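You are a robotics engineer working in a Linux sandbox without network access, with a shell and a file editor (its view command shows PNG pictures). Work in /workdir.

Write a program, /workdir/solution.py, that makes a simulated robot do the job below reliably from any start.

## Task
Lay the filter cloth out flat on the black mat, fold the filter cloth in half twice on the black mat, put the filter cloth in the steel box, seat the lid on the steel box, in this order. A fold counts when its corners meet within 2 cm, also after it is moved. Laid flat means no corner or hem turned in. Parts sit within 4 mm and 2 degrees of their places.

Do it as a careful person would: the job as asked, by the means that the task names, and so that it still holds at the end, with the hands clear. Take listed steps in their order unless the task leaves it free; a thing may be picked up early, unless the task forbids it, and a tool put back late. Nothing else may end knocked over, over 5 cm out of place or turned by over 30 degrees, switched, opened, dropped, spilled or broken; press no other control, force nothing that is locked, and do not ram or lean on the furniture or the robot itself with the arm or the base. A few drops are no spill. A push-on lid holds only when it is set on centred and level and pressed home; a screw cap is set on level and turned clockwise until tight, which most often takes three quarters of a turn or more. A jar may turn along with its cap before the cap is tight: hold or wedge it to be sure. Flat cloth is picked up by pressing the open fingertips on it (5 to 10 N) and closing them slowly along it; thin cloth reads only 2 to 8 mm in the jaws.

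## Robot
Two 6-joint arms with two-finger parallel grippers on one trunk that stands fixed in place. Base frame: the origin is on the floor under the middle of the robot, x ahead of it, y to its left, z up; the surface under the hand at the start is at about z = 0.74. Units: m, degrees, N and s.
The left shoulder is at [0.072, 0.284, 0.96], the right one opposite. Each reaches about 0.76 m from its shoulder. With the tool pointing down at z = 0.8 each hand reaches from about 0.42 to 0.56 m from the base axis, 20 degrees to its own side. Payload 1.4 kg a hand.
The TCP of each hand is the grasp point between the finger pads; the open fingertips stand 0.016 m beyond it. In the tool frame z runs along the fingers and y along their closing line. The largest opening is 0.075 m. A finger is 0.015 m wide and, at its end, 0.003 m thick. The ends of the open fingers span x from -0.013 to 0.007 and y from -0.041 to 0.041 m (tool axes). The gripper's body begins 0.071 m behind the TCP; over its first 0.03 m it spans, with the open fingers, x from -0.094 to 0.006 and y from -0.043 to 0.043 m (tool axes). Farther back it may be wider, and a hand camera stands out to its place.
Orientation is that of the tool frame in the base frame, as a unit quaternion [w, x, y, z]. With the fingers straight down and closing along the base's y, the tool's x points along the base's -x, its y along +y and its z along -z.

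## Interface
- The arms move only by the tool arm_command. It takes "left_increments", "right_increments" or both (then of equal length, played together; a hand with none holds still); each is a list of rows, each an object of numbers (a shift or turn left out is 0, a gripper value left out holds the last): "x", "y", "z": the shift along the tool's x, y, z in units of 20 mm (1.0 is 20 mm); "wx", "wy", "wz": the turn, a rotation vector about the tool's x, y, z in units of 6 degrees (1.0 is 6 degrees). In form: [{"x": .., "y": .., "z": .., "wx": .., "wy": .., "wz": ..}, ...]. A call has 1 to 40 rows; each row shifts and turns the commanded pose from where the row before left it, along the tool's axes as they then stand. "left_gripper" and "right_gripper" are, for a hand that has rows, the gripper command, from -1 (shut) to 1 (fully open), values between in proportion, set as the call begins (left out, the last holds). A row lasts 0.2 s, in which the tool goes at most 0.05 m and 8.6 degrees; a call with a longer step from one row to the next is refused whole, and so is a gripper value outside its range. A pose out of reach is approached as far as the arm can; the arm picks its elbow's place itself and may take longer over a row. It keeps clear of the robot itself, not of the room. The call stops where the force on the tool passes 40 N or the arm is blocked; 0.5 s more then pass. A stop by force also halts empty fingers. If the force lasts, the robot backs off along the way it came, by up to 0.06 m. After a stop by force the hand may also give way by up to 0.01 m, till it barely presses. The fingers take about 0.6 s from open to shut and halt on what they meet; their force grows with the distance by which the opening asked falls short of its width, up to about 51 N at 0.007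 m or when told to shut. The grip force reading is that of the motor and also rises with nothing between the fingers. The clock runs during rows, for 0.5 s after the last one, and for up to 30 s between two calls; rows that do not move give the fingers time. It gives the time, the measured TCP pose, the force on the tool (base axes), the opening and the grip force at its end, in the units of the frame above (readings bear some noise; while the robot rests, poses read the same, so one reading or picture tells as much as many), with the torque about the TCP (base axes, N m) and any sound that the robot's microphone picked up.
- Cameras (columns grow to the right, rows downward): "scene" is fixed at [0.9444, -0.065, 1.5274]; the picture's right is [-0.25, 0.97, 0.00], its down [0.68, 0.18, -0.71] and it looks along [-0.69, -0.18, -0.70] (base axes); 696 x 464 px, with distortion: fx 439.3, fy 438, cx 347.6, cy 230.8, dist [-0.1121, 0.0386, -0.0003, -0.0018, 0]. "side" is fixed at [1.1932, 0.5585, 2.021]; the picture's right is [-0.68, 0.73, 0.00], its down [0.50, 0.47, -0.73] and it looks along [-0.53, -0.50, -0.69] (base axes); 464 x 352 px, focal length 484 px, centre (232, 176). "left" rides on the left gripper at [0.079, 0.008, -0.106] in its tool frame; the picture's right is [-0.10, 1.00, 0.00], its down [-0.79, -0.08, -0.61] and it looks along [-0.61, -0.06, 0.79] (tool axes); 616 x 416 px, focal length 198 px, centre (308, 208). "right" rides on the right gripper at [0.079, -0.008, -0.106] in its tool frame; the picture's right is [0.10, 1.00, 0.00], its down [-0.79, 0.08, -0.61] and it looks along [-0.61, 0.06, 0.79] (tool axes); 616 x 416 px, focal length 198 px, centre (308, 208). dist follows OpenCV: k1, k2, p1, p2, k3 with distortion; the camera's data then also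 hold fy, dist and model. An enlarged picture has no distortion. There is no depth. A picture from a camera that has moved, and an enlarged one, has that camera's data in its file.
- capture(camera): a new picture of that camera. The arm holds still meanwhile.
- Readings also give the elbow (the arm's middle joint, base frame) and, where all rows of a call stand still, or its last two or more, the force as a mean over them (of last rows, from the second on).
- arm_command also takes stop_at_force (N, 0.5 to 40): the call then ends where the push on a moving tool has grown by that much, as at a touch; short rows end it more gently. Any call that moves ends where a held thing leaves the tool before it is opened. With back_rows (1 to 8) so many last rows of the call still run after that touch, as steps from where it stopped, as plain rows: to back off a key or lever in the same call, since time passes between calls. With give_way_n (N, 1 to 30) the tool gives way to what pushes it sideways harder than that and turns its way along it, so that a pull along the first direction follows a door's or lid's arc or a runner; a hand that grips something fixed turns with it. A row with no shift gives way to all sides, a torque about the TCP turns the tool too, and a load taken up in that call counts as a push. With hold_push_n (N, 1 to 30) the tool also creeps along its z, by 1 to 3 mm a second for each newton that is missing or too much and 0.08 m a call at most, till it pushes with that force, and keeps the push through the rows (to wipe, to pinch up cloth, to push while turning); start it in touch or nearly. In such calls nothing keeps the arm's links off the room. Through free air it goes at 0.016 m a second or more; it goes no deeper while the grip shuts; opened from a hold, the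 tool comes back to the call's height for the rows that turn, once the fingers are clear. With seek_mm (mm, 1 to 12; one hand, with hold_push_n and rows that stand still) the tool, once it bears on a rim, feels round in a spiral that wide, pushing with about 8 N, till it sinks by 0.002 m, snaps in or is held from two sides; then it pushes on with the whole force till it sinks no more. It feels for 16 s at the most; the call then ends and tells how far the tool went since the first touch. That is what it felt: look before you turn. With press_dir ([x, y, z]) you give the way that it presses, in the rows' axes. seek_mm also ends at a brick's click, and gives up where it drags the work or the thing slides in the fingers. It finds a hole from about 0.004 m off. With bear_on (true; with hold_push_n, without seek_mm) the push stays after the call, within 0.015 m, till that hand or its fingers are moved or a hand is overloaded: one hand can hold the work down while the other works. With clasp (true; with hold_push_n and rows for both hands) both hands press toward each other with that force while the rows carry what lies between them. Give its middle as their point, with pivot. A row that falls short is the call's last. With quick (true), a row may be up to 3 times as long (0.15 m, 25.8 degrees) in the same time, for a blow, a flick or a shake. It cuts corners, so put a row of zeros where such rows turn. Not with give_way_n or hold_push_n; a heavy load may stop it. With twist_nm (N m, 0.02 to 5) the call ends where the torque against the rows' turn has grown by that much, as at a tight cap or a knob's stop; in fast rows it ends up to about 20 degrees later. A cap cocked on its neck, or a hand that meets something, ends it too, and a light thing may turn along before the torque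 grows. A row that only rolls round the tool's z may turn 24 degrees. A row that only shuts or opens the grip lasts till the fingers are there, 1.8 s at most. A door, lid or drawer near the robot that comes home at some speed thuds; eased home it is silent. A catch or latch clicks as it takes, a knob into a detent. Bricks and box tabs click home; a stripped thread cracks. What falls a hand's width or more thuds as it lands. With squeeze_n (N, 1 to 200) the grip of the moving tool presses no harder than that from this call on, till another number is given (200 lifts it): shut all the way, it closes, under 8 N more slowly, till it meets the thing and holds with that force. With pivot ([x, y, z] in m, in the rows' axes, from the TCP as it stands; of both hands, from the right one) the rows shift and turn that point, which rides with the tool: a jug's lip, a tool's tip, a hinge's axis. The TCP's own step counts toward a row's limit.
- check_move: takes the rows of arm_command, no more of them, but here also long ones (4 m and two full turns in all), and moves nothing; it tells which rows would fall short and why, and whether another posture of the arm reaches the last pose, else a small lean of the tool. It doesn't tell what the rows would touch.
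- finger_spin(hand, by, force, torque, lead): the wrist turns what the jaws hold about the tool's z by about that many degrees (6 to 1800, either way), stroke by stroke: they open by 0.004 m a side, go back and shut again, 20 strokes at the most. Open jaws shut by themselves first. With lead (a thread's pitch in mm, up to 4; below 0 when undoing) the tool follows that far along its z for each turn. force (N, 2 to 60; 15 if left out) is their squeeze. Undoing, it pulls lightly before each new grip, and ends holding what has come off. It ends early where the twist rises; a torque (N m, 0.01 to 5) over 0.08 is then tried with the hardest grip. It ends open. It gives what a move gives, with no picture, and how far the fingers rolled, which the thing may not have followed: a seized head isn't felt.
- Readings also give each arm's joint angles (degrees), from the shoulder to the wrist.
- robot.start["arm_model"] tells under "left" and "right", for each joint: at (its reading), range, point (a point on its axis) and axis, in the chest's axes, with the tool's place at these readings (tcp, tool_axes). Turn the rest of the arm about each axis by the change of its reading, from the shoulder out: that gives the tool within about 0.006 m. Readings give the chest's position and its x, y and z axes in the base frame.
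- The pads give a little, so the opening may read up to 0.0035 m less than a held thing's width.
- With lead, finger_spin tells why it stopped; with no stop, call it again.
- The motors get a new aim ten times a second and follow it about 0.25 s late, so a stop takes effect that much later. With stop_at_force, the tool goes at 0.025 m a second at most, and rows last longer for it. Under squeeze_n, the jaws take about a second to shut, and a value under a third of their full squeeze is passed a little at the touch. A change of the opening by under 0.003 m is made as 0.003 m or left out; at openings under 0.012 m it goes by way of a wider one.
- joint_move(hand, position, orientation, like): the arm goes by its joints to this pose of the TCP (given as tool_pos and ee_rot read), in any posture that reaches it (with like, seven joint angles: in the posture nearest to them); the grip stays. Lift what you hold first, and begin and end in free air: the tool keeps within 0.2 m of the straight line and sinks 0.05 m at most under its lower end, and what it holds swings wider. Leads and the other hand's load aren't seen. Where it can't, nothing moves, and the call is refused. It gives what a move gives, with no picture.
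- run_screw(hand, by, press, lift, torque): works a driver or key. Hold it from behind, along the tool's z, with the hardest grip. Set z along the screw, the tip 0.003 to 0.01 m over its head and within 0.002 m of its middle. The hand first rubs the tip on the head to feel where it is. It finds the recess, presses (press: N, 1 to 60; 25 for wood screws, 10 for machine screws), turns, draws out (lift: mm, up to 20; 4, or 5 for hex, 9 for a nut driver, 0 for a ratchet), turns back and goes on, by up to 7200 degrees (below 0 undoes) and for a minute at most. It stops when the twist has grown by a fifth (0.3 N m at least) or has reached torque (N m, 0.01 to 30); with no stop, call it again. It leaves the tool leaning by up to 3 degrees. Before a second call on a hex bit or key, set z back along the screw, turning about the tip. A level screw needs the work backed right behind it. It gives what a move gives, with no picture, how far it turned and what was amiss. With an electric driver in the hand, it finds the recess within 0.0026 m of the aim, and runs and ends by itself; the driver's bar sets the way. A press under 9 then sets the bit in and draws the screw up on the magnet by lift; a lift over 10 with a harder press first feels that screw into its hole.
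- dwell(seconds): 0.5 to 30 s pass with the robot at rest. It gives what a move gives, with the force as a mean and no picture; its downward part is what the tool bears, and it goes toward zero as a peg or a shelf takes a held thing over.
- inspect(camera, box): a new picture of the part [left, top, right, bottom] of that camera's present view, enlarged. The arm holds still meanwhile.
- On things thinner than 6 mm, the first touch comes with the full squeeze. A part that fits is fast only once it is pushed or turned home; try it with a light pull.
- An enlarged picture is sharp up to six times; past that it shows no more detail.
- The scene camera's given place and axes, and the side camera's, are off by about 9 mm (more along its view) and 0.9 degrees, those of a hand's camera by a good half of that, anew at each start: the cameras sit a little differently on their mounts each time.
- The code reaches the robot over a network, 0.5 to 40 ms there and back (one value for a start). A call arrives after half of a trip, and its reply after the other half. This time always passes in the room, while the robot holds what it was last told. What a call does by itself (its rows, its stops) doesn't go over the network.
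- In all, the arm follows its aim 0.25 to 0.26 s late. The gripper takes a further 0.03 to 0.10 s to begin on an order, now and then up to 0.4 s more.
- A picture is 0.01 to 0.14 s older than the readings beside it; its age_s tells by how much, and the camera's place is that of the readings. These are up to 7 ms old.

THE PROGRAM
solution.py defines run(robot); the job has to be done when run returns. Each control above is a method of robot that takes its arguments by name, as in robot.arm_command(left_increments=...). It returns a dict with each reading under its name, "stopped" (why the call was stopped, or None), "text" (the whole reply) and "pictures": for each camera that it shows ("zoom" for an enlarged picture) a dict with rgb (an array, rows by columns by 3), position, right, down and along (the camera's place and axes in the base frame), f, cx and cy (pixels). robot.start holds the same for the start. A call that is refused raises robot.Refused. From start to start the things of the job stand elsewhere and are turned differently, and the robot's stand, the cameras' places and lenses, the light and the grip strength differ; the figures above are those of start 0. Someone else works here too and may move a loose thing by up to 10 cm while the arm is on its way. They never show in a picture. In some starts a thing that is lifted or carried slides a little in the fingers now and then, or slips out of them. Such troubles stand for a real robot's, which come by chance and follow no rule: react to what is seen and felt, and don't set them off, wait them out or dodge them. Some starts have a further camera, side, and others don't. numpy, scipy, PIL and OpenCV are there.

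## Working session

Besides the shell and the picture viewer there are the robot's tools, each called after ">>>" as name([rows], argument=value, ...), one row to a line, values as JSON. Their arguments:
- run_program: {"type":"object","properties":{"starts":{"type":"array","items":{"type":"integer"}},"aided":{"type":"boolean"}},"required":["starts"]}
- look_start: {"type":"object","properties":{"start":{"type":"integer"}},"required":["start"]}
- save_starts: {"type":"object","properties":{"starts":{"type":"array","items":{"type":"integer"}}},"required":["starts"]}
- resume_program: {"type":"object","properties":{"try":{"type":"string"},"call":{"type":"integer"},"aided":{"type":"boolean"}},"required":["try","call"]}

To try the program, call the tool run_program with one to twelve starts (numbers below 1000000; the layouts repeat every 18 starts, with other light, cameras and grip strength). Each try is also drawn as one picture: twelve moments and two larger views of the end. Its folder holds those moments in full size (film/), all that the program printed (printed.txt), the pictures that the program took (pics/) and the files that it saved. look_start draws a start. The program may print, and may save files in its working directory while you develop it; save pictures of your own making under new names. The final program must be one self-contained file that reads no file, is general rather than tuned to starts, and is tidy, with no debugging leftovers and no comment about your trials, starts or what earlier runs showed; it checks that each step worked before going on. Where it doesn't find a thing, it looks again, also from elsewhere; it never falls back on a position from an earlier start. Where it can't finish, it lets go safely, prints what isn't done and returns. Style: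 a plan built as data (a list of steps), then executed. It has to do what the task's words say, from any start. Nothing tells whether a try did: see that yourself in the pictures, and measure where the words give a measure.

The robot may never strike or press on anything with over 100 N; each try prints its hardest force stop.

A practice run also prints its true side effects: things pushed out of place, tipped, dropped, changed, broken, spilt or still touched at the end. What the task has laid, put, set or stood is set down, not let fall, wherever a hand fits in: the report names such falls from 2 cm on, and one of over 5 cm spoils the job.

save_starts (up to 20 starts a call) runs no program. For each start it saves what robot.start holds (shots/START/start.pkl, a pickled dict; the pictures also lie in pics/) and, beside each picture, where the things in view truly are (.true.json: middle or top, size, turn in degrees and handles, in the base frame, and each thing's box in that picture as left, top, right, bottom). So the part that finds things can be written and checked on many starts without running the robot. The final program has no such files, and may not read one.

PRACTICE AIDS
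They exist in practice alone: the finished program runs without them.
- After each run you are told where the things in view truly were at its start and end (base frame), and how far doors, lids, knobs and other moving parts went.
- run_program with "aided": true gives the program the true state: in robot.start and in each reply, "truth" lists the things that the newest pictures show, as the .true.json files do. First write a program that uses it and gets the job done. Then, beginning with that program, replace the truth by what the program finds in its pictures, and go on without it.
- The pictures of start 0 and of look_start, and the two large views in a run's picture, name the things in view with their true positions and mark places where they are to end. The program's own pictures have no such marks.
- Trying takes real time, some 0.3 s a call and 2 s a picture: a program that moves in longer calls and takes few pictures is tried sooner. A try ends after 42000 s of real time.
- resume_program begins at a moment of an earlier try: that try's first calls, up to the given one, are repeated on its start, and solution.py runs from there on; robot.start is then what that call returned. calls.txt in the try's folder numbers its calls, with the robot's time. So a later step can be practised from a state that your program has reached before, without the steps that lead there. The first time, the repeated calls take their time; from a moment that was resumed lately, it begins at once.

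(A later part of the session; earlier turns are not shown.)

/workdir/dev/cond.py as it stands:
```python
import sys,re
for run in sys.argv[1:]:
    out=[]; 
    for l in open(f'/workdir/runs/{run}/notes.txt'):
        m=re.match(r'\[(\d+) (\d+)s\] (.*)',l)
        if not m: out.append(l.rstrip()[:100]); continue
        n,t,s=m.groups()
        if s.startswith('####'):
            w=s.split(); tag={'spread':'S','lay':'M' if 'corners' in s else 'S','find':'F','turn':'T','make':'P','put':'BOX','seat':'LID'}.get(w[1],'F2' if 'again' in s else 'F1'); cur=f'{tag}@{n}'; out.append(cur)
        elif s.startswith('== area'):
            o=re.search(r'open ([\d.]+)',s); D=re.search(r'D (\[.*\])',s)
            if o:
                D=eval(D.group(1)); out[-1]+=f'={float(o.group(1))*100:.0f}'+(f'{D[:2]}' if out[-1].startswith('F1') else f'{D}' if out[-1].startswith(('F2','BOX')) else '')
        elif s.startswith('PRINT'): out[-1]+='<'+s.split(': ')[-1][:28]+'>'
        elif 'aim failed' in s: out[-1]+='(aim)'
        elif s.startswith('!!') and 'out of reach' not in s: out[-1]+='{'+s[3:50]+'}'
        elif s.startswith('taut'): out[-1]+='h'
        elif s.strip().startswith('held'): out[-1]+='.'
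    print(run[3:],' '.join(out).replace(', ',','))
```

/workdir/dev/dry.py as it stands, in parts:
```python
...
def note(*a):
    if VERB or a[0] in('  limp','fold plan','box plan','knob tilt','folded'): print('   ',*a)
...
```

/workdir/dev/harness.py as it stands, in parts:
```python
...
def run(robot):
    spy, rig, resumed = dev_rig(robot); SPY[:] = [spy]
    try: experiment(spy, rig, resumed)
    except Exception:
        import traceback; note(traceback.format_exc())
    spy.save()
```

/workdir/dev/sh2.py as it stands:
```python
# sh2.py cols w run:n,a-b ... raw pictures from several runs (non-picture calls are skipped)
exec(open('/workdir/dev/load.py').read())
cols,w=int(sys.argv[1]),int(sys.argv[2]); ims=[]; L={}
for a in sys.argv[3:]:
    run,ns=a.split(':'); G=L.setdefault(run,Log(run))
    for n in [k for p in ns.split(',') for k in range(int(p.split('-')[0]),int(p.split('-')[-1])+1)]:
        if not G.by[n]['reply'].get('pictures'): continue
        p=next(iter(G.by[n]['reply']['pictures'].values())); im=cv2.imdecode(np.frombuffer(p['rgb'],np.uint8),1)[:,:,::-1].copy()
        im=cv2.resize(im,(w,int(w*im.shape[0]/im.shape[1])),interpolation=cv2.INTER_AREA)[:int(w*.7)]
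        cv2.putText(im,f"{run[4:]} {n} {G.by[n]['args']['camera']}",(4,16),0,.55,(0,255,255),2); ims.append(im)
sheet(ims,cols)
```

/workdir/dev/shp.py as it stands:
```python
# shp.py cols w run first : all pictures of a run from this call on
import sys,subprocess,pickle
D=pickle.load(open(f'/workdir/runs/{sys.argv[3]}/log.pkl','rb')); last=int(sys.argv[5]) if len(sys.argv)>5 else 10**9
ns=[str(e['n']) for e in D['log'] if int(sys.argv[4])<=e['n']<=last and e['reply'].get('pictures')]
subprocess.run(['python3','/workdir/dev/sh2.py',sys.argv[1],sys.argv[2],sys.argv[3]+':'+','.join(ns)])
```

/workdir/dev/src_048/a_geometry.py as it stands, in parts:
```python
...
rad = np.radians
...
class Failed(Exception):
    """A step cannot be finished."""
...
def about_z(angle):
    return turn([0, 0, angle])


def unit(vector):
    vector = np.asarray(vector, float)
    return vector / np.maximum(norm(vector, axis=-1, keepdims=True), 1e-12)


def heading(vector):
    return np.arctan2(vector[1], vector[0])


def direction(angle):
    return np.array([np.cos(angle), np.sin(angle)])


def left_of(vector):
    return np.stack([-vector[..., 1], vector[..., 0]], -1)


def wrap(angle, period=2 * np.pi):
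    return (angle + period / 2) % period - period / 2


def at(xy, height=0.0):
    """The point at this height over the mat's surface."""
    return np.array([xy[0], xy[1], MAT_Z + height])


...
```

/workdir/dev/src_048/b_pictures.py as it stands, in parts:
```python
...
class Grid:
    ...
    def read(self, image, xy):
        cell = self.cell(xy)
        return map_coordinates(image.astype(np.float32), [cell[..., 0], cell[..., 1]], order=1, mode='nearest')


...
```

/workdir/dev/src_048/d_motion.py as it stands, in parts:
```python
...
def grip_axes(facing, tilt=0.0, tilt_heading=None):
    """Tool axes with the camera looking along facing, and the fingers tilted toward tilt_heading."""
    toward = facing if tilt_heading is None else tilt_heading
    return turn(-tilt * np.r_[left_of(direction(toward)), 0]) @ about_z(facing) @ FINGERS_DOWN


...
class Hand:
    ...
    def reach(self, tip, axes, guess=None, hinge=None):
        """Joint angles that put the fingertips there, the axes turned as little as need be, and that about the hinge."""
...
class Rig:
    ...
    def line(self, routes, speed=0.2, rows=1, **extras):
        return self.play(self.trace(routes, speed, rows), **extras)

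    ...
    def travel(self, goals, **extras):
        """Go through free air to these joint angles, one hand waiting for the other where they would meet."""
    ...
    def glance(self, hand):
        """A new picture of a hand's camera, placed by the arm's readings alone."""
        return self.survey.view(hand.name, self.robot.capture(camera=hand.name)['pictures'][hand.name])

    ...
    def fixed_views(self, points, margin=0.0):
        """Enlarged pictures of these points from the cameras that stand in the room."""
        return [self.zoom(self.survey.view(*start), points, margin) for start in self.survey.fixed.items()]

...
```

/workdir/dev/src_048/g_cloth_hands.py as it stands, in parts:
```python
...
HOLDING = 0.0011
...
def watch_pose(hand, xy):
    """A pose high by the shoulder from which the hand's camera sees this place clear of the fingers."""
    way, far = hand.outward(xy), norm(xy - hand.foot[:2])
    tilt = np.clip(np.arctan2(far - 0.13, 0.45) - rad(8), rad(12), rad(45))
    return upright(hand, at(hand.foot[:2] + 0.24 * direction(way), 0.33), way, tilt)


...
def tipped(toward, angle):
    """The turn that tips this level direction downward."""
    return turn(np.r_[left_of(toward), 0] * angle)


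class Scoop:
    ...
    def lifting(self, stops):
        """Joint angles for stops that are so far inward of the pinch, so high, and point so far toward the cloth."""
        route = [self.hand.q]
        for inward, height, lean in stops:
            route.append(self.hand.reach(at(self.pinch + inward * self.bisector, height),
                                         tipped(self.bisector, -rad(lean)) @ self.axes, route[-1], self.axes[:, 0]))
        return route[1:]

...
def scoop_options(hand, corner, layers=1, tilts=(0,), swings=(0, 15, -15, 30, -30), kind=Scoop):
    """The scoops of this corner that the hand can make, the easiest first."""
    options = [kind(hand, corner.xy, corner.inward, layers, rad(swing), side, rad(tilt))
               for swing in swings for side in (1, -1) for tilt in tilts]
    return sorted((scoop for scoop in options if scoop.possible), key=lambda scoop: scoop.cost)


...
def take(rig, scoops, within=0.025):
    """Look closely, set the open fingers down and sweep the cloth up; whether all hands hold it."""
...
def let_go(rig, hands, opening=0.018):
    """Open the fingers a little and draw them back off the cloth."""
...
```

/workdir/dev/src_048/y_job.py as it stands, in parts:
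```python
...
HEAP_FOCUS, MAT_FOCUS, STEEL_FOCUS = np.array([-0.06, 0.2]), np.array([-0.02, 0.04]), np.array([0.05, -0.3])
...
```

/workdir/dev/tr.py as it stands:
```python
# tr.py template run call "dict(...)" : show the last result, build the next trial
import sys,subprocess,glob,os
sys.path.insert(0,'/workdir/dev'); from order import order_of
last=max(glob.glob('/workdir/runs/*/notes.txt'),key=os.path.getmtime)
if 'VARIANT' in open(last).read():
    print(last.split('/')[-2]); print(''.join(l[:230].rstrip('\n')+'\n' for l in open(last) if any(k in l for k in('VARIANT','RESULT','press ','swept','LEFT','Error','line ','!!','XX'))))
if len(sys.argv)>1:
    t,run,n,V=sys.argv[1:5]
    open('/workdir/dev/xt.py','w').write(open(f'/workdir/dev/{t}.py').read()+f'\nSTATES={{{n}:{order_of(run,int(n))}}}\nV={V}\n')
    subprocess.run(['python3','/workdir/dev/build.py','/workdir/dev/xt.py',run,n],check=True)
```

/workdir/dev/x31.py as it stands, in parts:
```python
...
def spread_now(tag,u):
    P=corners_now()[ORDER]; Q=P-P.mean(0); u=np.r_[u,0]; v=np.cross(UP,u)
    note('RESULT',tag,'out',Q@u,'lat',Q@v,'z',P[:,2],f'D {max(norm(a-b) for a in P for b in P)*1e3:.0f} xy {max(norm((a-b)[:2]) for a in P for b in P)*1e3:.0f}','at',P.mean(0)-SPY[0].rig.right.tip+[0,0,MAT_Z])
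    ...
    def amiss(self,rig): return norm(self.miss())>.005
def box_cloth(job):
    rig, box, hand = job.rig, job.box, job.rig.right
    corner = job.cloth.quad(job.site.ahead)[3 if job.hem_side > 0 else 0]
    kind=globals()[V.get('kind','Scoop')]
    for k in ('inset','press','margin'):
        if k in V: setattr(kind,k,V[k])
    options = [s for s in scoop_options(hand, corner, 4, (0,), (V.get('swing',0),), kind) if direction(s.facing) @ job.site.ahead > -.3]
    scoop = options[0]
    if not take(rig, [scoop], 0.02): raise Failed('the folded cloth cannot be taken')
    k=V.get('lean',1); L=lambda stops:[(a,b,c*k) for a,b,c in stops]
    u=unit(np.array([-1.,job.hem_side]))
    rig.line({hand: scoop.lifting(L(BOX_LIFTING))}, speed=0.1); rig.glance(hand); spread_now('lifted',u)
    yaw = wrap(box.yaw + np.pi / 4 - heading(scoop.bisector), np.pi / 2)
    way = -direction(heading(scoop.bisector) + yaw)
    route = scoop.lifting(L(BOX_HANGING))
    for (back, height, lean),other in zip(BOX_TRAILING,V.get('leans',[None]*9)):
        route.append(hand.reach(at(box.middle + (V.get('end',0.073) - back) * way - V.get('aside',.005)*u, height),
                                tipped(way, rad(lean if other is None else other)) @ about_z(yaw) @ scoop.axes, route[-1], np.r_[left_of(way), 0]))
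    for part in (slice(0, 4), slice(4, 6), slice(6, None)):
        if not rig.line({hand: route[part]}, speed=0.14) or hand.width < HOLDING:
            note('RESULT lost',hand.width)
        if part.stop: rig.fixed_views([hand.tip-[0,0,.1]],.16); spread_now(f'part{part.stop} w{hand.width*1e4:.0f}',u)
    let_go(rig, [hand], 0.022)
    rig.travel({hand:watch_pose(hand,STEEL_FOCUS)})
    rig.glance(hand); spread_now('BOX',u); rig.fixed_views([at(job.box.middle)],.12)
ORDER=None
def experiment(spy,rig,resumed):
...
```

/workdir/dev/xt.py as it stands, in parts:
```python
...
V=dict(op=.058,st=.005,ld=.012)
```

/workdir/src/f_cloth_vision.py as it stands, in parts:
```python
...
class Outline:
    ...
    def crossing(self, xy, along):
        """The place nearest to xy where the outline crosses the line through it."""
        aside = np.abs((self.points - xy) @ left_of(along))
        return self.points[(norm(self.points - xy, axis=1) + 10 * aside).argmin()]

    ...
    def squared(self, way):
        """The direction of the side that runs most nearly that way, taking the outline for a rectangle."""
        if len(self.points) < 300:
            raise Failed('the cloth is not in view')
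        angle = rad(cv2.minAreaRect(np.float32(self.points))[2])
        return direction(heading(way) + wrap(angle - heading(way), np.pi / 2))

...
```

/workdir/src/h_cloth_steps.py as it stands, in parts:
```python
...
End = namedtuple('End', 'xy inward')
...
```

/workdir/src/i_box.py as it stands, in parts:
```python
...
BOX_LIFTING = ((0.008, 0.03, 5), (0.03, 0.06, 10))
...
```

```bash
cd /workdir; python3 dev/cond.py $(ls runs|grep ^050) | cut -c1-260; python3 dev/an60.py $(ls runs|grep ^050) | grep -v "snap" | cut -c1-200
```

```text
_start181 F@12=28 S@26.=34 S@47..h=82 S@77..h=100 M@121.{stopped in row 3 (left hand): the force on the }=99 S@142..h=99 M@187.=99 M@224..h=100 T@268..h=99 M@313.=100 M@350.=100 F1@395=51[10,14] F2@449...<a layer was left behind>=48[7,19,310,313,320,323] S@490
_start182 F@12=27 S@26.=43 S@47..h=49 S@77...h=53 S@119..h=97 T@163..h=100 M@207.=100 F1@244=51[4,9] F2@297..=26[4,5,12,15,15,18] BOX@330.=26[5,9,13,18,18,21] LID@361=26
_start183 F@12=27 P@26=27 S@48.=38 S@69..h=47 S@100..h=96 S@128..h=99 M@175.=99 T@212..h=98 S@241..h=100 S@270..h=98 M@315.=99 S@336..h=99 M@380.=98 T@417..h=100 F1@461=50[8,9] F2@512..=26[7,8,15,18,20,21] BOX@545.=26[16,17,18,24,30,32] LID@576{stopped in row 
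_start184 F@12=27 S@26.=35 S@47..h=79 S@78..h=93 S@106..h=97 S@134..h=99 M@183..=98 F1@233=51[2,9] F2@291..=26[6,7,10,12,17,17] BOX@325.=26[9,13,20,40,43,49] LID@356=25
_start185 F@12=29 S@26.=35 S@47..h=51 S@77..h=99 M@123.=99 F1@160=51[10,19] F2@248..{stopped in row 11 (right hand): the arm was blo}<a layer was left behind>=49[13,14,306,315,316,325] S@274..h=68 S@305.=36 S@326.=49 S@347..h=69 S@374..h=71 S@401..h=97 M@455.=
_start186 F@12=29 P@26<the lid is no longer where i>=29 S@39.=39 S@60..h=83 S@88..h=100 M@134.=100 F1@171=51[3,19] F2@232..=26[6,7,8,10,12,14] BOX@270.=24[32,34,36,64,70,94] S@301.=29 S@325.=39 S@346..h=66 S@374..h=98 M@421.=98 M@463.=97 M@500...h=99 M@560..h=
_start188 F@12=28 S@26.=33 S@47.=53 S@68..h=93 S@99..h=95 S@127..h=94 S@155..h=100 F1@200=51[2,7] F2@259..=26[7,12,12,13,14,17] BOX@291.=25[18,19,20,74,82,87] LID@322=25
_start189 F@12=33 S@26.=38 S@50...h=57 S@92..h=98 F1@140=50[4,8] F2@194..=26[8,8,12,14,20,20] BOX@227.=27[3,12,27,29,29,32] S@258{stopped in row 10 (right hand): the force on th}.=37 S@282..h=92 S@315..h=100 M@362.=100 F1@399{stopped in row 2 (left hand): the 
_start191 F@12=23 P@26=23 S@49.=42 S@70...h=96 S@111..h=99 M@155.=99 M@192.=99 M@229..h=100 M@278.=100 M@315..h=99 M@364.=100 F1@401=51[8,19] F2@460..=27[10,11,11,14,19,21] BOX@493.=26[17,18,33,56,59,73] LID@524=26
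_start192 F@12=28 S@26.=43 S@47..h=50 S@76..h=64 S@105..h=95 S@133..h=98 S@162..h=99 S@194..h=100 M@239.=99 F1@279{stopped in row 3 (left hand): the held thing le}=51[11,15] F2@360..=26[9,12,14,16,17,18] BOX@397.=25[9,19,26,83,92,107] LID@432=25
_start195 F@12=22 S@26.=32 S@47..h=47 S@77..h{stopped in row 8 (left hand): the held thing le}<a corner was lost on the way>=86 S@109..h=99 M@153.=99 F1@190=50[3,18] F2@244..=26[2,11,18,19,24,25] BOX@280.=25[10,27,29,70,79,81] LID@311=26
_start196 F@12=29 S@26.=41 S@48..h=77 S@77..h=98 M@121.=98 F1@158=50[4,5] F2@213..=26[4,7,7,9,10,10] BOX@246.=26[7,8,9,68,75,76] S@277{stopped in row 14 (right hand): the force on th}{stopped in row 5 (right hand): the held thing l}<row 1 steps farther than a 
## 050_start181 flat z [11  1  7  2] nbW hem 1 dD 6  False False 
  449 440s  F1  == area   top-bottom (ahead,out,z) near [-3  2  9] far [-10   6   8] z [ 1 10  9  1] 
     LEFT 480 0.21 True
  490 484s  F2  == area   out [ 119  117 -111 -125] lat [ 107  104 -106 -105] z [ 1  7 14  1] D 323 xy 323
## 050_start182 flat z [9 1 7 1] nbW hem 1 dD 8  False False 
  297 327s  F1  == area   top-bottom (ahead,out,z) near [-1 -2  3] far [-6 -3  6] z [ 1  4 12  6] 
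  330 360s  F2  == area   out [ 4  5 -5 -4] lat [ 4  1 -2 -3] z [ 1  4 11 15] D 18 xy 11
     LEFT 343 0.11 False
  358 396s  BOX == area   out [ 4  1 -7  2] lat [-7  3  6 -2] z [ 3 18 16 20] D 21 xy 17
  403 433s  LID == area   out [ 4  1 -7  2] lat [-7  3  6 -2] z [ 3 18 16 20] D 21 xy 17
## 050_start183 flat z [3 1 1 5] nbW hem 1 dD 13  False False 
  512 554s  F1  == area   top-bottom (ahead,out,z) near [-3  8  4] far [-7 -3  2] z [ 8 12  3  1] 
  545 588s  F2  == area   out [ 3  7 -3 -7] lat [ 8  2 -7 -3] z [ 8  9 17 23] D 21 xy 15
     LEFT 558 0.11 False
  573 623s  BOX == area   out [-2 13 -4 -7] lat [-10  -2  -2  14] z [ 3  3 19 22] D 32 xy 26
  595 644s  LID == area   out [-2 13 -4 -7] lat [-10  -2  -2  14] z [ 3  3 19 22] D 32 xy 26
  639 683s  LID == area   out [-2 13 -4 -7] lat [-10  -2  -2  14] z [ 3  3 19 22] D 32 xy 26
## 050_start184 flat z [1 3 0 1] nbW hem 1 dD 11  False False 
  291 341s  F1  == area   top-bottom (ahead,out,z) near [1 0 2] far [-6 -6  2] z [6 8 3 1] 
  325 375s  F2  == area   out [ 7  4 -7 -4] lat [ 1 -4  3  0] z [ 5  5 15  9] D 17 xy 14
     LEFT 338 0.13 False
  353 410s  BOX == area   out [-32  17   7   7] lat [-4  1  3  1] z [ 3  3 20 11] D 49 xy 49
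  399 449s  LID == area   out [-32  18   7   8] lat [-4  0  4  0] z [ 3  3 19 11] D 50 xy 50
## 050_start185 flat z [ 1  8  1 10] nbW hem 1 dD -2  False False 
  248 274s  F1  == area   top-bottom (ahead,out,z) near [-14 -12  -5] far [-9  0  4] z [9 4 5 1] 
  274 308s  F2  == area   out [ 102  103  -99 -106] lat [ 114  126 -116 -124] z [ 9  4 11  1] D 325 xy 325
## 050_start185 flat z [1 6 9 4] nbW hem 1 dD 27  False False 
  554 621s  F1  == area   top-bottom (ahead,out,z) near [-1  0  3] far [-15 -12  12] z [10 13 14  2] 
  587 653s  F2  == area   out [ 3  4  1 -7] lat [ 1 -1 -4  3] z [ 5  6 11 11] D 12 xy 11
     LEFT 600 0.11 False
  615 688s  BOX == area   out [-35  15  11   8] lat [-3  4 -1 -1] z [ 3  6  8 15] D 51 xy 51
  661 722s  LID == area   out [-35  16  11   8] lat [-2  4  0 -1] z [ 3  6  8 15] D 51 xy 51
## 050_start186 flat z [ 8  1  9 10] nbW hem -1 dD 9  True True 
  232 264s  F1  == area   top-bottom (ahead,out,z) near [-2  0  2] far [-8 -5 16] z [ 1  3 17  1] 
  270 304s  F2  == area   out [ 3  2  2 -7] lat [ 3 -3  2 -2] z [1 2 8 9] D 14 xy 11
     LEFT 283 0.17 False
  298 340s  BOX == area   out [-49 -16  20  44] lat [ -2   7   8 -13] z [3 3 6 3] D 94 xy 94
## 050_start188 flat z [1 1 1 3] nbW hem 1 dD 3  False False 
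  259 318s  F1  == area   top-bottom (ahead,out,z) near [1 7 1] far [ 2 -1  1] z [5 6 2 1] 
  291 351s  F2  == area   out [ 3  6 -6 -4] lat [ 6 -5  3 -4] z [ 5  5 14 12] D 17 xy 14
     LEFT 304 0.12 False
  319 387s  BOX == area   out [-57  28  13  16] lat [ 20  -1  -1 -18] z [ 3  3 14  6] D 87 xy 87
  366 426s  LID == area   out [-57  28  13  16] lat [ 19  -2   0 -18] z [ 3  3 14  6] D 87 xy 87
## 050_start189 flat z [11  1  1 10] nbW hem -1 dD 23  True True 
  194 230s  F1  == area   top-bottom (ahead,out,z) near [4 6 3] far [-2 -1  3] z [1 4 4 1] 
     LEFT 211 0.09 False
  227 262s  F2  == area   out [ 5  7 -8 -4] lat [ 5 -3 -1 -2] z [ 1  3 16  9] D 20 xy 15
     LEFT 240 0.15 False
  255 296s  BOX == area   out [ 4 11 -7 -8] lat [-14  -5   8  11] z [ 4  3 18 18] D 32 xy 28
## 050_start189 flat z [ 7  3 22  5] nbW hem -1 dD 19  True True 
  473 546s  F1  == area   top-bottom (ahead,out,z) near [ -9 -11  -1] far [-19 -12  19] z [ 1  0 22  3] 
  509 584s  F2  == area   out [-1 -1  4 -1] lat [-2  9 -6 -1] z [ 1 -1  1 14] D 18 xy 17
     LEFT 522 0.13 False
  537 619s  BOX == area   out [-65  22  22  21] lat [-8 16 -6 -2] z [ 3 18  3  8] D 92 xy 91
  581 657s  LID == area   out [-65  22  22  21] lat [-8 16 -6 -2] z [ 3 18  3  8] D 92 xy 91
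## 050_start191 flat z [8 7 5 1] nbW hem -1 dD 19  True True 
  460 454s  F1  == area   top-bottom (ahead,out,z) near [-8 13 11] far [-5 -2  6] z [ 1 12  7  1] 
  493 486s  F2  == area   out [-2 11  0 -9] lat [ 2 -2 -1  1] z [ 1 13 14  8] D 21 xy 21
     LEFT 506 0.13 False
  521 521s  BOX == area   out [-44  28  13   2] lat [ 15   4  -2 -17] z [4 9 5 8] D 73 xy 73
  571 562s  LID == area   out [-44  29  12   2] lat [ 15   4  -2 -17] z [4 9 5 8] D 75 xy 74
## 050_start192 flat z [10  1 11 11] nbW hem 1 dD 9  False False 
  360 420s  F1  == area   top-bottom (ahead,out,z) near [-1  7  9] far [-7 -7 11] z [ 1 10 12  1] 
     LEFT 380 0.09 False
  397 459s  F2  == area   out [ 4  7 -3 -8] lat [ 2 -5  1  2] z [ 1 10 18 11] D 18 xy 17
     LEFT 413 0.09 False
  429 498s  BOX == area   out [-69  37  21  12] lat [-11  -1   6   6] z [6 3 9 6] D 107 xy 107
  476 537s  LID == area   out [-69  37  20  11] lat [-11  -2   7   6] z [6 3 9 6] D 107 xy 107
## 050_start195 flat z [8 1 1 1] nbW hem 1 dD 7  False False 
  244 289s  F1  == area   top-bottom (ahead,out,z) near [2 2 1] far [-13 -12  -4] z [1 2 2 6] 
  280 326s  F2  == area   out [  8  10 -14  -4] lat [ 1  1 -2  1] z [ 1  2 10 15] D 25 xy 24
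     LEFT 293 0.13 False
  308 362s  BOX == area   out [-56  25  12  19] lat [ 5  9 -8 -6] z [ 6  3 20 27] D 81 xy 81
  356 399s  LID == area   out [-56  26  12  19] lat [ 5  9 -7 -7] z [ 6  3 20 27] D 82 xy 82
## 050_start196 flat z [8 7 2 1] nbW hem 1 dD 20  False False 
  213 238s  F1  == area   top-bottom (ahead,out,z) near [-1  3  2] far [-5  0  2] z [ 8 10  4  2] 
  246 270s  F2  == area   out [ 2  3 -2 -3] lat [ 3 -1  1 -3] z [ 6  6 15  9] D 10 xy 8
     LEFT 259 0.13 False
  274 305s  BOX == area   out [-46  19  16  11] lat [-30  10  12   8] z [ 3  3 10  7] D 76 xy 76
## 050_start196 flat z [11  1 13  3] nbW hem 1 dD 14  False False 
  512 579s  F1  == area   top-bottom (ahead,out,z) near [5 8 2] far [ -5 -12  11] z [ 1  3 19  8] 
  545 611s  F2  == area   out [-5 -7 10  2] lat [ 8 -2  3 -9] z [1 3 2 9] D 19 xy 17
     LEFT 561 0.09 False
  576 650s  BOX == area   out [-6 -1  6  1] lat [  1  12   2 -15] z [ 3  3  9 10] D 28 xy 27
  622 691s  LID == area   out [-6 -1  5  1] lat [  1  12   3 -16] z [ 3  3  8 10] D 29 xy 28
```

```bash
cd /workdir && for r in 182 184 185 186 188 192 195 196; do grep -h "snap 0\|snap 4\|swept.*w[3-9]\|LEFT" runs/050_start$r/notes.txt | tail -4 | cut -c1-250; echo; done; python3 - <<'EOF'
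import re,subprocess
a=[]
for r in (184,186,188,192,195,182):
    t=open(f'/workdir/runs/050_start{r}/notes.txt').read()
    p0=int(re.search(r'snap 0 pic(\d+)',t)[1]); p4=int(re.search(r'snap 4 pic(\d+)',t)[1])
    a.append(f'050_start{r}:{p0},{p0+1},{p0+2},{p4}')
subprocess.run(['python3','/workdir/dev/sh2.py','4','480']+a)
EOF
```

```text
[343 377s]    LEFT pic343 share 0.11 missed False tool [[108, 9, 50], [111, 18, 47], [117, 8, 58], [114, 17, 63]] z [13, 17, 5, 1]
[347 385s]   snap 0 pic345 [[-100, -274, 171], [-95, -283, 155], [-113, -248, 185], [-106, -255, 181]] D [11, 19, 22, 32, 40, 49] tips [-286, 561, 302] [-34, -257, 268] w [179, 42]
[351 389s]   snap 4 pic349 [[-199, -253, 18], [-193, -244, 3], [-197, -249, 19], [-196, -261, 16]] D [5, 9, 12, 17, 18, 22] tips [-286, 561, 302] [-151, -370, 23] w [179, 42]
[413 442s] LEFT UNDONE []

[338 392s]    LEFT pic338 share 0.13 missed False tool [[108, 23, 49], [107, 23, 57], [114, 28, 65], [117, 22, 64]] z [18, 10, 3, 3]
[342 399s]   snap 0 pic340 [[-96, -235, 176], [-96, -268, 150], [-98, -260, 161], [-100, -242, 179]] D [9, 14, 26, 29, 39, 42] tips [-270, 567, 303] [-34, -261, 270] w [185, 38]
[346 403s]   snap 4 pic344 [[-193, -261, 12], [-161, -283, 3], [-199, -254, 3], [-195, -264, 20]] D [9, 13, 20, 40, 42, 48] tips [-270, 567, 303] [-151, -374, 24] w [185, 38]
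[409 458s] LEFT UNDONE []

[600 670s]    LEFT pic600 share 0.11 missed False tool [[107, 18, 51], [111, 21, 54], [114, 19, 57], [114, 18, 59]] z [13, 11, 7, 5]
[604 676s]   snap 0 pic602 [[-95, -273, 167], [-103, -256, 171], [-113, -239, 186], [-59, -276, 149]] D [19, 25, 40, 43, 53, 75] tips [-241, 517, 302] [-33, -261, 269] w [183, 42]
[608 680s]   snap 4 pic606 [[-199, -245, 6], [-194, -245, 8], [-191, -248, 13], [-158, -276, 3]] D [5, 7, 11, 44, 48, 51] tips [-241, 517, 302] [-149, -374, 25] w [183, 42]
[671 731s] LEFT UNDONE []

[283 321s]    LEFT pic283 share 0.17 missed False tool [[126, -34, 28], [131, -23, 29], [131, -20, 34], [133, -29, 34]] z [10, 7, 1, 2]
[287 328s]   snap 0 pic285 [[-88, -358, 141], [-100, -372, 156], [-106, -397, 162], [-59, -355, 128]] D [24, 26, 32, 48, 52, 72] tips [-163, 464, 297] [-33, -379, 265] w [177, 35]
[291 332s]   snap 4 pic289 [[-143, -339, 3], [-168, -364, 5], [-170, -395, 3], [-113, -322, 4]] D [31, 34, 35, 62, 69, 93] tips [-163, 464, 297] [-148, -264, 25] w [177, 35]
[708 727s] LEFT UNDONE ['turn the cloth the right way', 'fold the cloth in half', 'fold the cloth in half again', 'put the cloth in the box', 'seat the lid on the box']

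[304 368s]    LEFT pic304 share 0.12 missed False tool [[98, 23, 50], [101, 30, 55], [108, 15, 59], [111, 23, 61]] z [15, 11, 5, 4]
[308 375s]   snap 0 pic306 [[-110, -220, 181], [-106, -235, 180], [-108, -256, 159], [-97, -264, 159]] D [14, 16, 30, 37, 42, 51] tips [-255, 461, 298] [-33, -259, 270] w [182, 42]
[312 379s]   snap 4 pic310 [[-178, -237, 6], [-188, -252, 14], [-197, -241, 3], [-151, -315, 3]] D [18, 20, 20, 74, 83, 87] tips [-255, 461, 299] [-157, -367, 25] w [182, 42]
[376 434s] LEFT UNDONE []

[413 480s]    LEFT pic413 share 0.09 missed False tool [[95, 15, 45], [104, 18, 42], [107, 28, 59], [112, 35, 51]] z [13, 16, 1, 10]
[417 486s]   snap 0 pic415 [[-89, -236, 180], [-79, -277, 139], [-113, -259, 161], [-97, -237, 175]] D [9, 31, 38, 44, 57, 59] tips [-230, 516, 300] [-30, -250, 266] w [185, 35]
[421 490s]   snap 4 pic419 [[-178, -265, 6], [-111, -306, 9], [-192, -241, 3], [-185, -260, 9]] D [9, 21, 28, 79, 87, 104] tips [-230, 516, 300] [-152, -373, 27] w [185, 35]
[486 545s] LEFT UNDONE []

[293 343s]    LEFT pic293 share 0.13 missed False tool [[85, 23, 54], [100, 19, 47], [107, 19, 63], [109, 20, 62]] z [11, 17, 1, 2]
[297 350s]   snap 0 pic295 [[-110, -240, 168], [-98, -214, 180], [-108, -213, 181], [-65, -273, 142]] D [10, 30, 31, 62, 78, 83] tips [-217, 562, 301] [-32, -257, 264] w [182, 46]
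[301 354s]   snap 4 pic299 [[-199, -256, 3], [-179, -255, 19], [-185, -252, 26], [-138, -310, 7]] D [10, 26, 27, 70, 77, 82] tips [-217, 562, 301] [-152, -369, 24] w [182, 46]
[366 407s] LEFT UNDONE []

[561 632s]    LEFT pic561 share 0.09 missed False tool [[113, 16, 60], [115, 8, 62], [121, 22, 55], [126, 8, 56]] z [4, 1, 10, 7]
[565 639s]   snap 0 pic563 [[-91, -270, 178], [-93, -259, 169], [-84, -244, 166], [-64, -288, 155]] D [14, 18, 29, 40, 43, 50] tips [-298, 567, 300] [-11, -271, 268] w [176, 36]
[569 643s]   snap 4 pic567 [[-171, -243, 3], [-170, -233, 9], [-154, -223, 10], [-161, -239, 3]] D [11, 12, 12, 19, 19, 27] tips [-298, 567, 301] [-143, -365, 20] w [176, 36]
[632 699s] LEFT UNDONE []
```

View /workdir/dev/t.png

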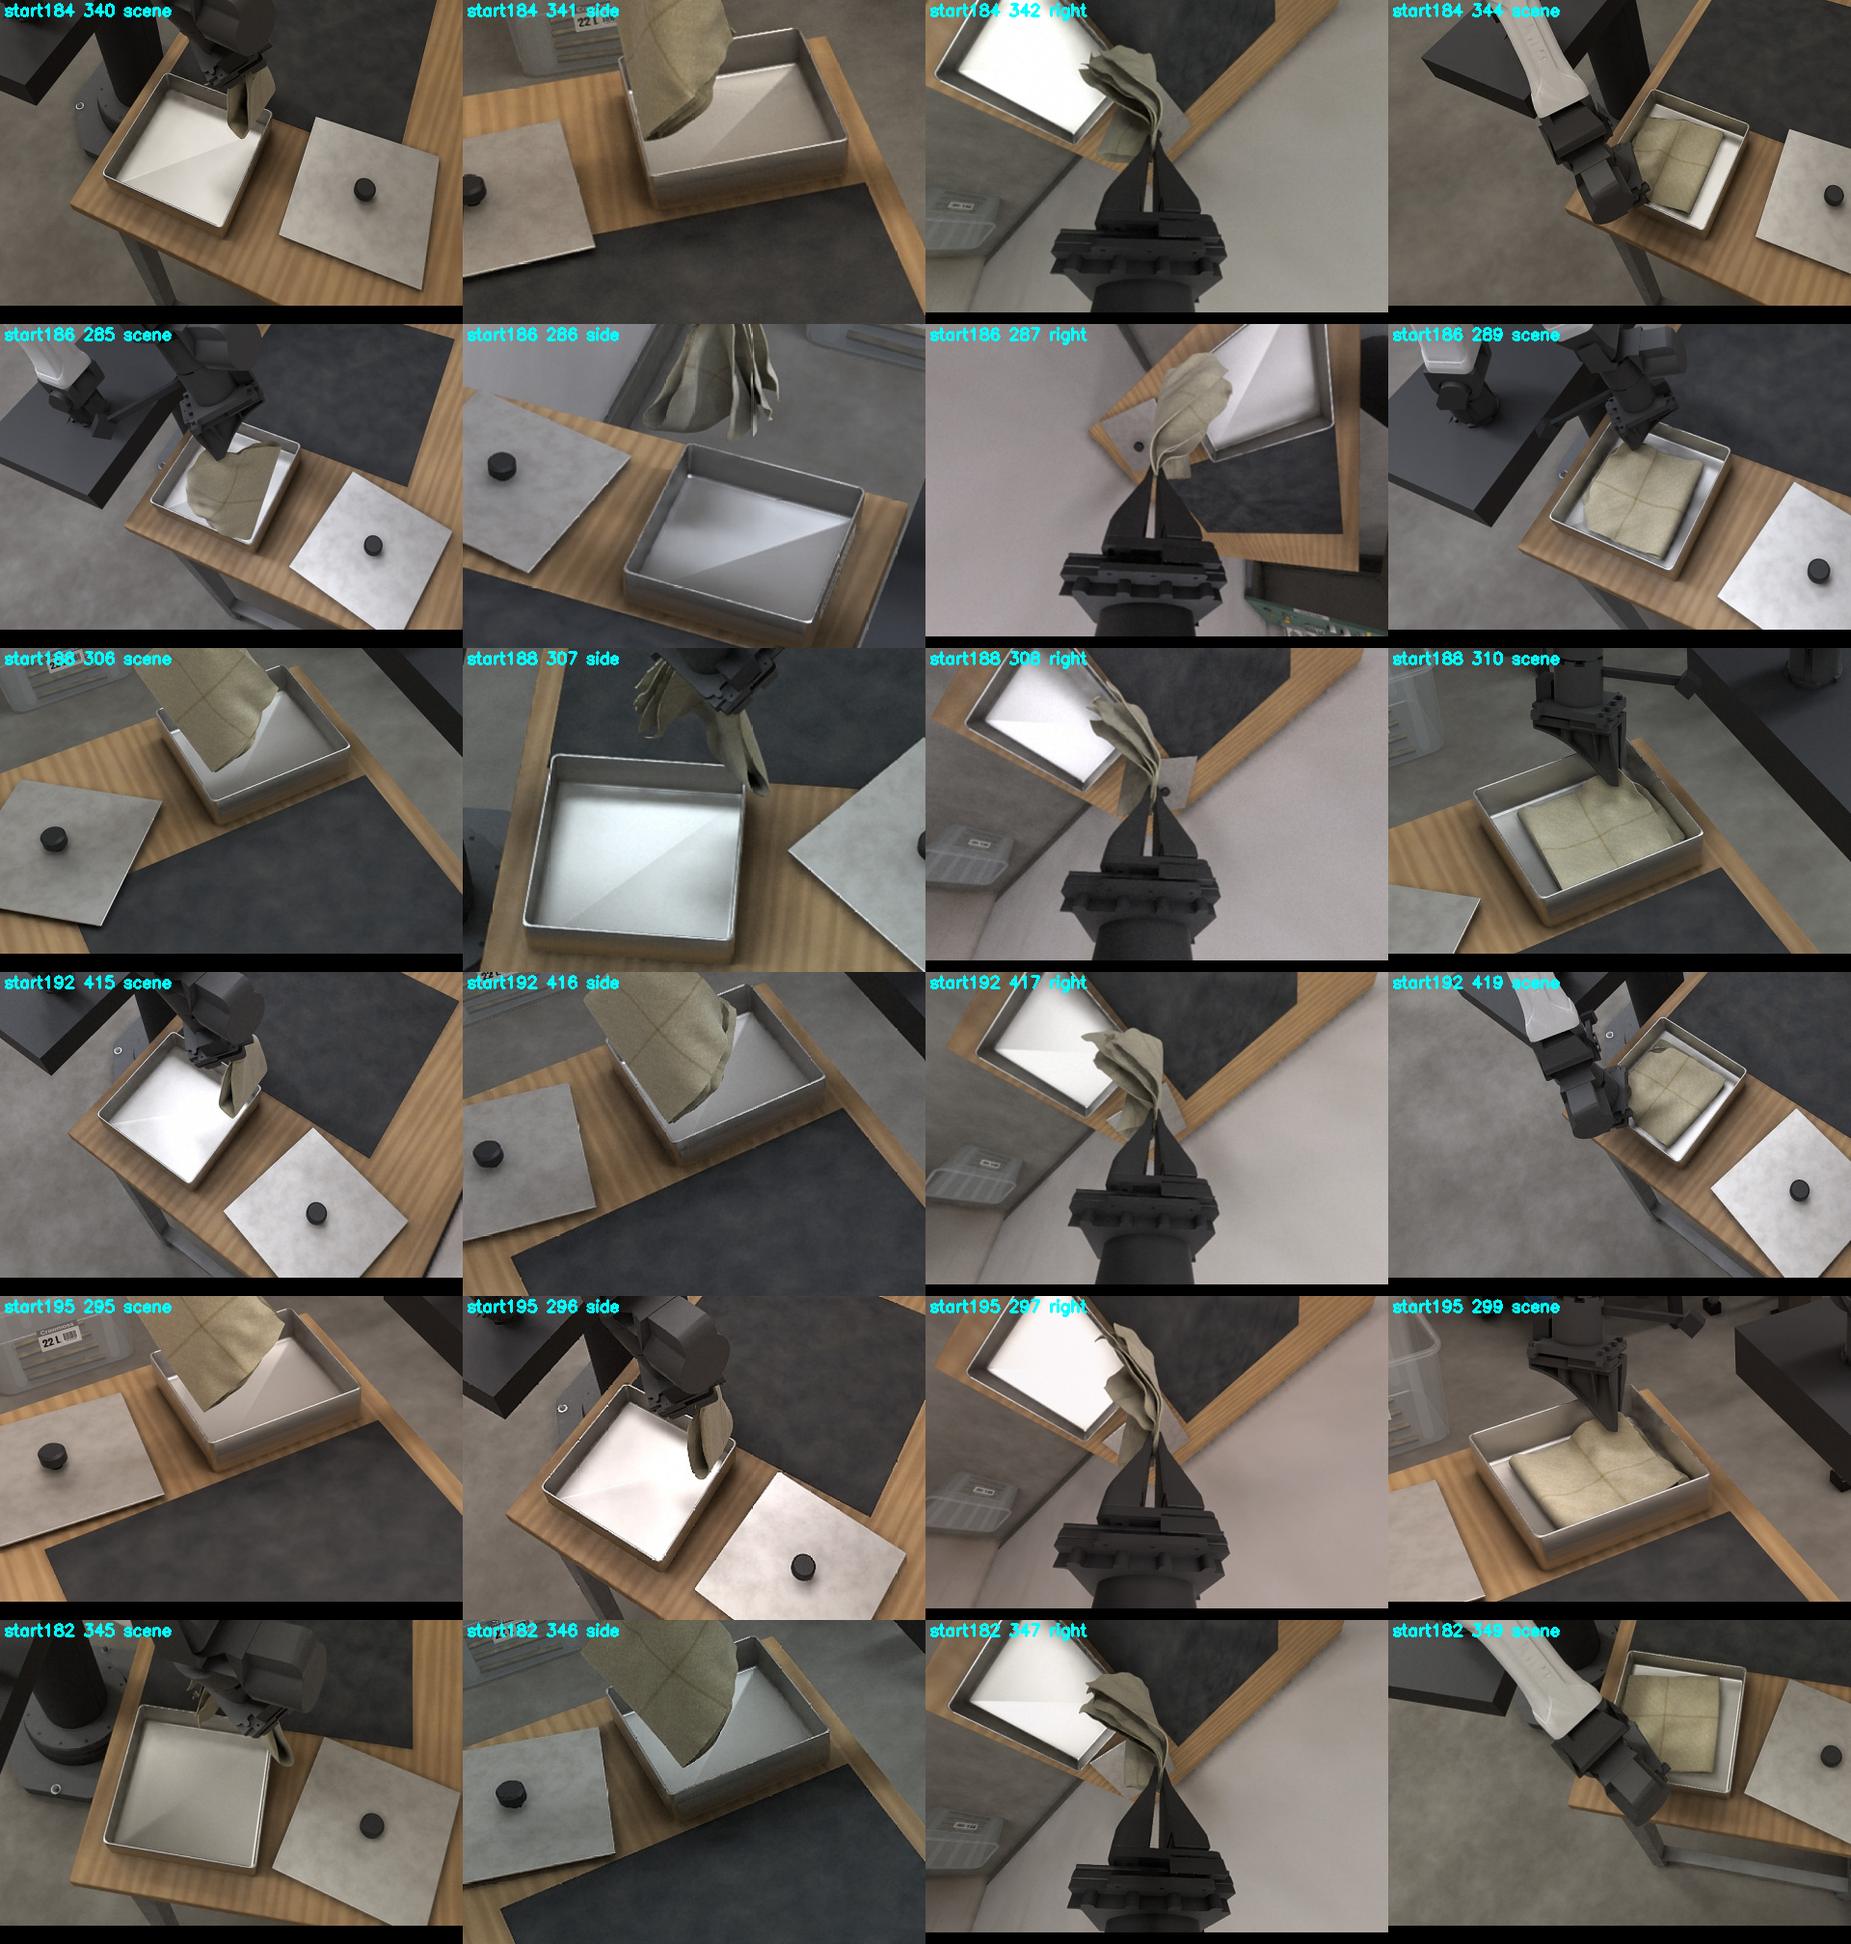

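```bash
cd /workdir && python3 - <<'EOF'
s=open('dev/x31.py').read()
a=s.index('def box_cloth'); b=s.index('ORDER=None')
s=s[:a]+'''def box_cloth(job):
    rig, box, hand = job.rig, job.box, job.rig.right
    ahead=job.cloth.squared(job.site.ahead); u=unit(np.array([-1.,job.hem_side]))
    inward=-ahead if V.get('edge','spine')=='spine' else job.hem_side*left_of(ahead)
    middle=np.array(cv2.minAreaRect(np.float32(job.cloth.points))[0])
    edge=End(job.cloth.crossing(middle-.08*inward,inward),inward)
    way=direction(heading(-job.site.left)+wrap(box.yaw-heading(-job.site.left),np.pi/2))
    yaw=wrap(heading(-way)-heading(inward))
    for k in ('press','margin'):
        if k in V: setattr(EdgeScoop,k,V[k])
    scoop=next(s for s in scoop_options(hand,edge,4,(0,),(0,),EdgeScoop) if direction(s.facing+yaw)@ahead>0)
    if not take(rig, [scoop], 0.02): raise Failed('the folded cloth cannot be taken')
    rig.line({hand: scoop.lifting(BOX_LIFTING)}, speed=0.1); rig.glance(hand); spread_now('lifted',u)
    route = scoop.lifting(V.get('hang',((.07,.12,25),(.08,.16,20))))
    for back, height, lean in V.get('path',((.24,.155,15),(.17,.14,20),(.11,.09,25),(.05,.04,20),(0,.02,10))):
        route.append(hand.reach(at(box.middle + (V.get('end',0.05) - back) * way, height),
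                                tipped(way, rad(lean)) @ about_z(yaw) @ grip_axes(scoop.facing), route[-1], np.r_[left_of(way), 0]))
    u=(about_z(yaw)@np.r_[u,0])[:2]
    for part in (slice(0, 3), slice(3, 5), slice(5, None)):
        if not rig.line({hand: route[part]}, speed=0.12) or hand.width < HOLDING:
            note('RESULT lost',hand.width)
        if part.stop: rig.fixed_views([hand.tip-[0,0,.07]],.16); spread_now(f'part{part.stop} w{hand.width*1e4:.0f}',u)
    let_go(rig, [hand], 0.022)
    rig.travel({hand:watch_pose(hand,STEEL_FOCUS)})
    rig.glance(hand); spread_now('BOX',u); rig.fixed_views([at(job.box.middle)],.12)
'''+s[b:]
open('dev/x33.py','w').write(s)
EOF
python3 dev/tr.py x33 039_start139 304 "dict(op=.058,st=.005,ld=.012)" | tail -1
```

```text
(no output)
```

>>> resume_program(try="039_start139", call=304, aided=true)

```text
start 139: the program ran to its end; ended at 380 s after 33 calls; force stops 0; side effects: none; picture: runs/051_start139/film.png
truly, at the start (base frame, m): filter cloth middle [0.429, 0.252, 0.758], its own corners [[0.464, 0.34, 0.743], [0.502, 0.197, 0.741], [0.467, 0.133, 0.743], [0.354, 0.272, 0.741]], 25% lying open; black mat top [0.48, -0.02, 0.742], turned -90.0 degrees; cloth box top [0.38, -0.337, 0.744], turned -90.0 degrees; steel lid middle [0.643, -0.302, 0.758], turned -8.0 degrees; steel box middle [0.38, -0.337, 0.765], turned -90.0 degrees
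truly, at the end (base frame, m): filter cloth middle [0.377, -0.332, 0.751], its own corners [[0.32, -0.249, 0.745], [0.3, -0.276, 0.752], [0.29, -0.281, 0.747], [0.345, -0.26, 0.745]], 25% lying open; black mat top [0.48, -0.02, 0.742], turned -90.0 degrees; cloth box top [0.38, -0.337, 0.744], turned -90.0 degrees; steel lid middle [0.643, -0.302, 0.758], turned -8.0 degrees; steel box middle [0.38, -0.337, 0.765], turned -90.0 degrees
```

```bash
cd /workdir; python3 dev/tr.py; python3 dev/shp.py 4 480 051_start139 312
```

```text
051_start139
[311 0s] VARIANT {'op': 0.058, 'st': 0.005, 'ld': 0.012}
[311 0s] RESULT F2 out [2, 8, -8, -2] lat [1, 4, -1, -4] z [1, 6, 8, 11] D 17 xy 17 at [35, 91, -322]
[316 355s] press r [-40.  26.] in 177 face 87 tilt 8 z1 off 2,3 F9 step 5.0 |
[320 360s]   swept w106 lag 19 z1.1
[324 364s] RESULT lifted out [2, 8, -7, -3] lat [-1, 2, -4, 3] z [1, 6, 11, 9] D 17 xy 16 at [-89, -74, -48]
[327 369s] RESULT part3 w34 out [-22, -2, 14, 9] lat [-13, -17, 16, 14] z [5, 1, 30, 31] D 52 xy 46 at [-34, -7, -133]
[330 372s] RESULT part5 w34 out [-37, -11, 24, 24] lat [-23, -23, 19, 27] z [9, 1, 15, 14] D 79 xy 79 at [-46, 86, -77]
[335 380s] RESULT BOX out [-19, 7, 4, 8] lat [-26, -17, 16, 27] z [3, 3, 10, 5] D 59 xy 59 at [12, 44, -324]
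```

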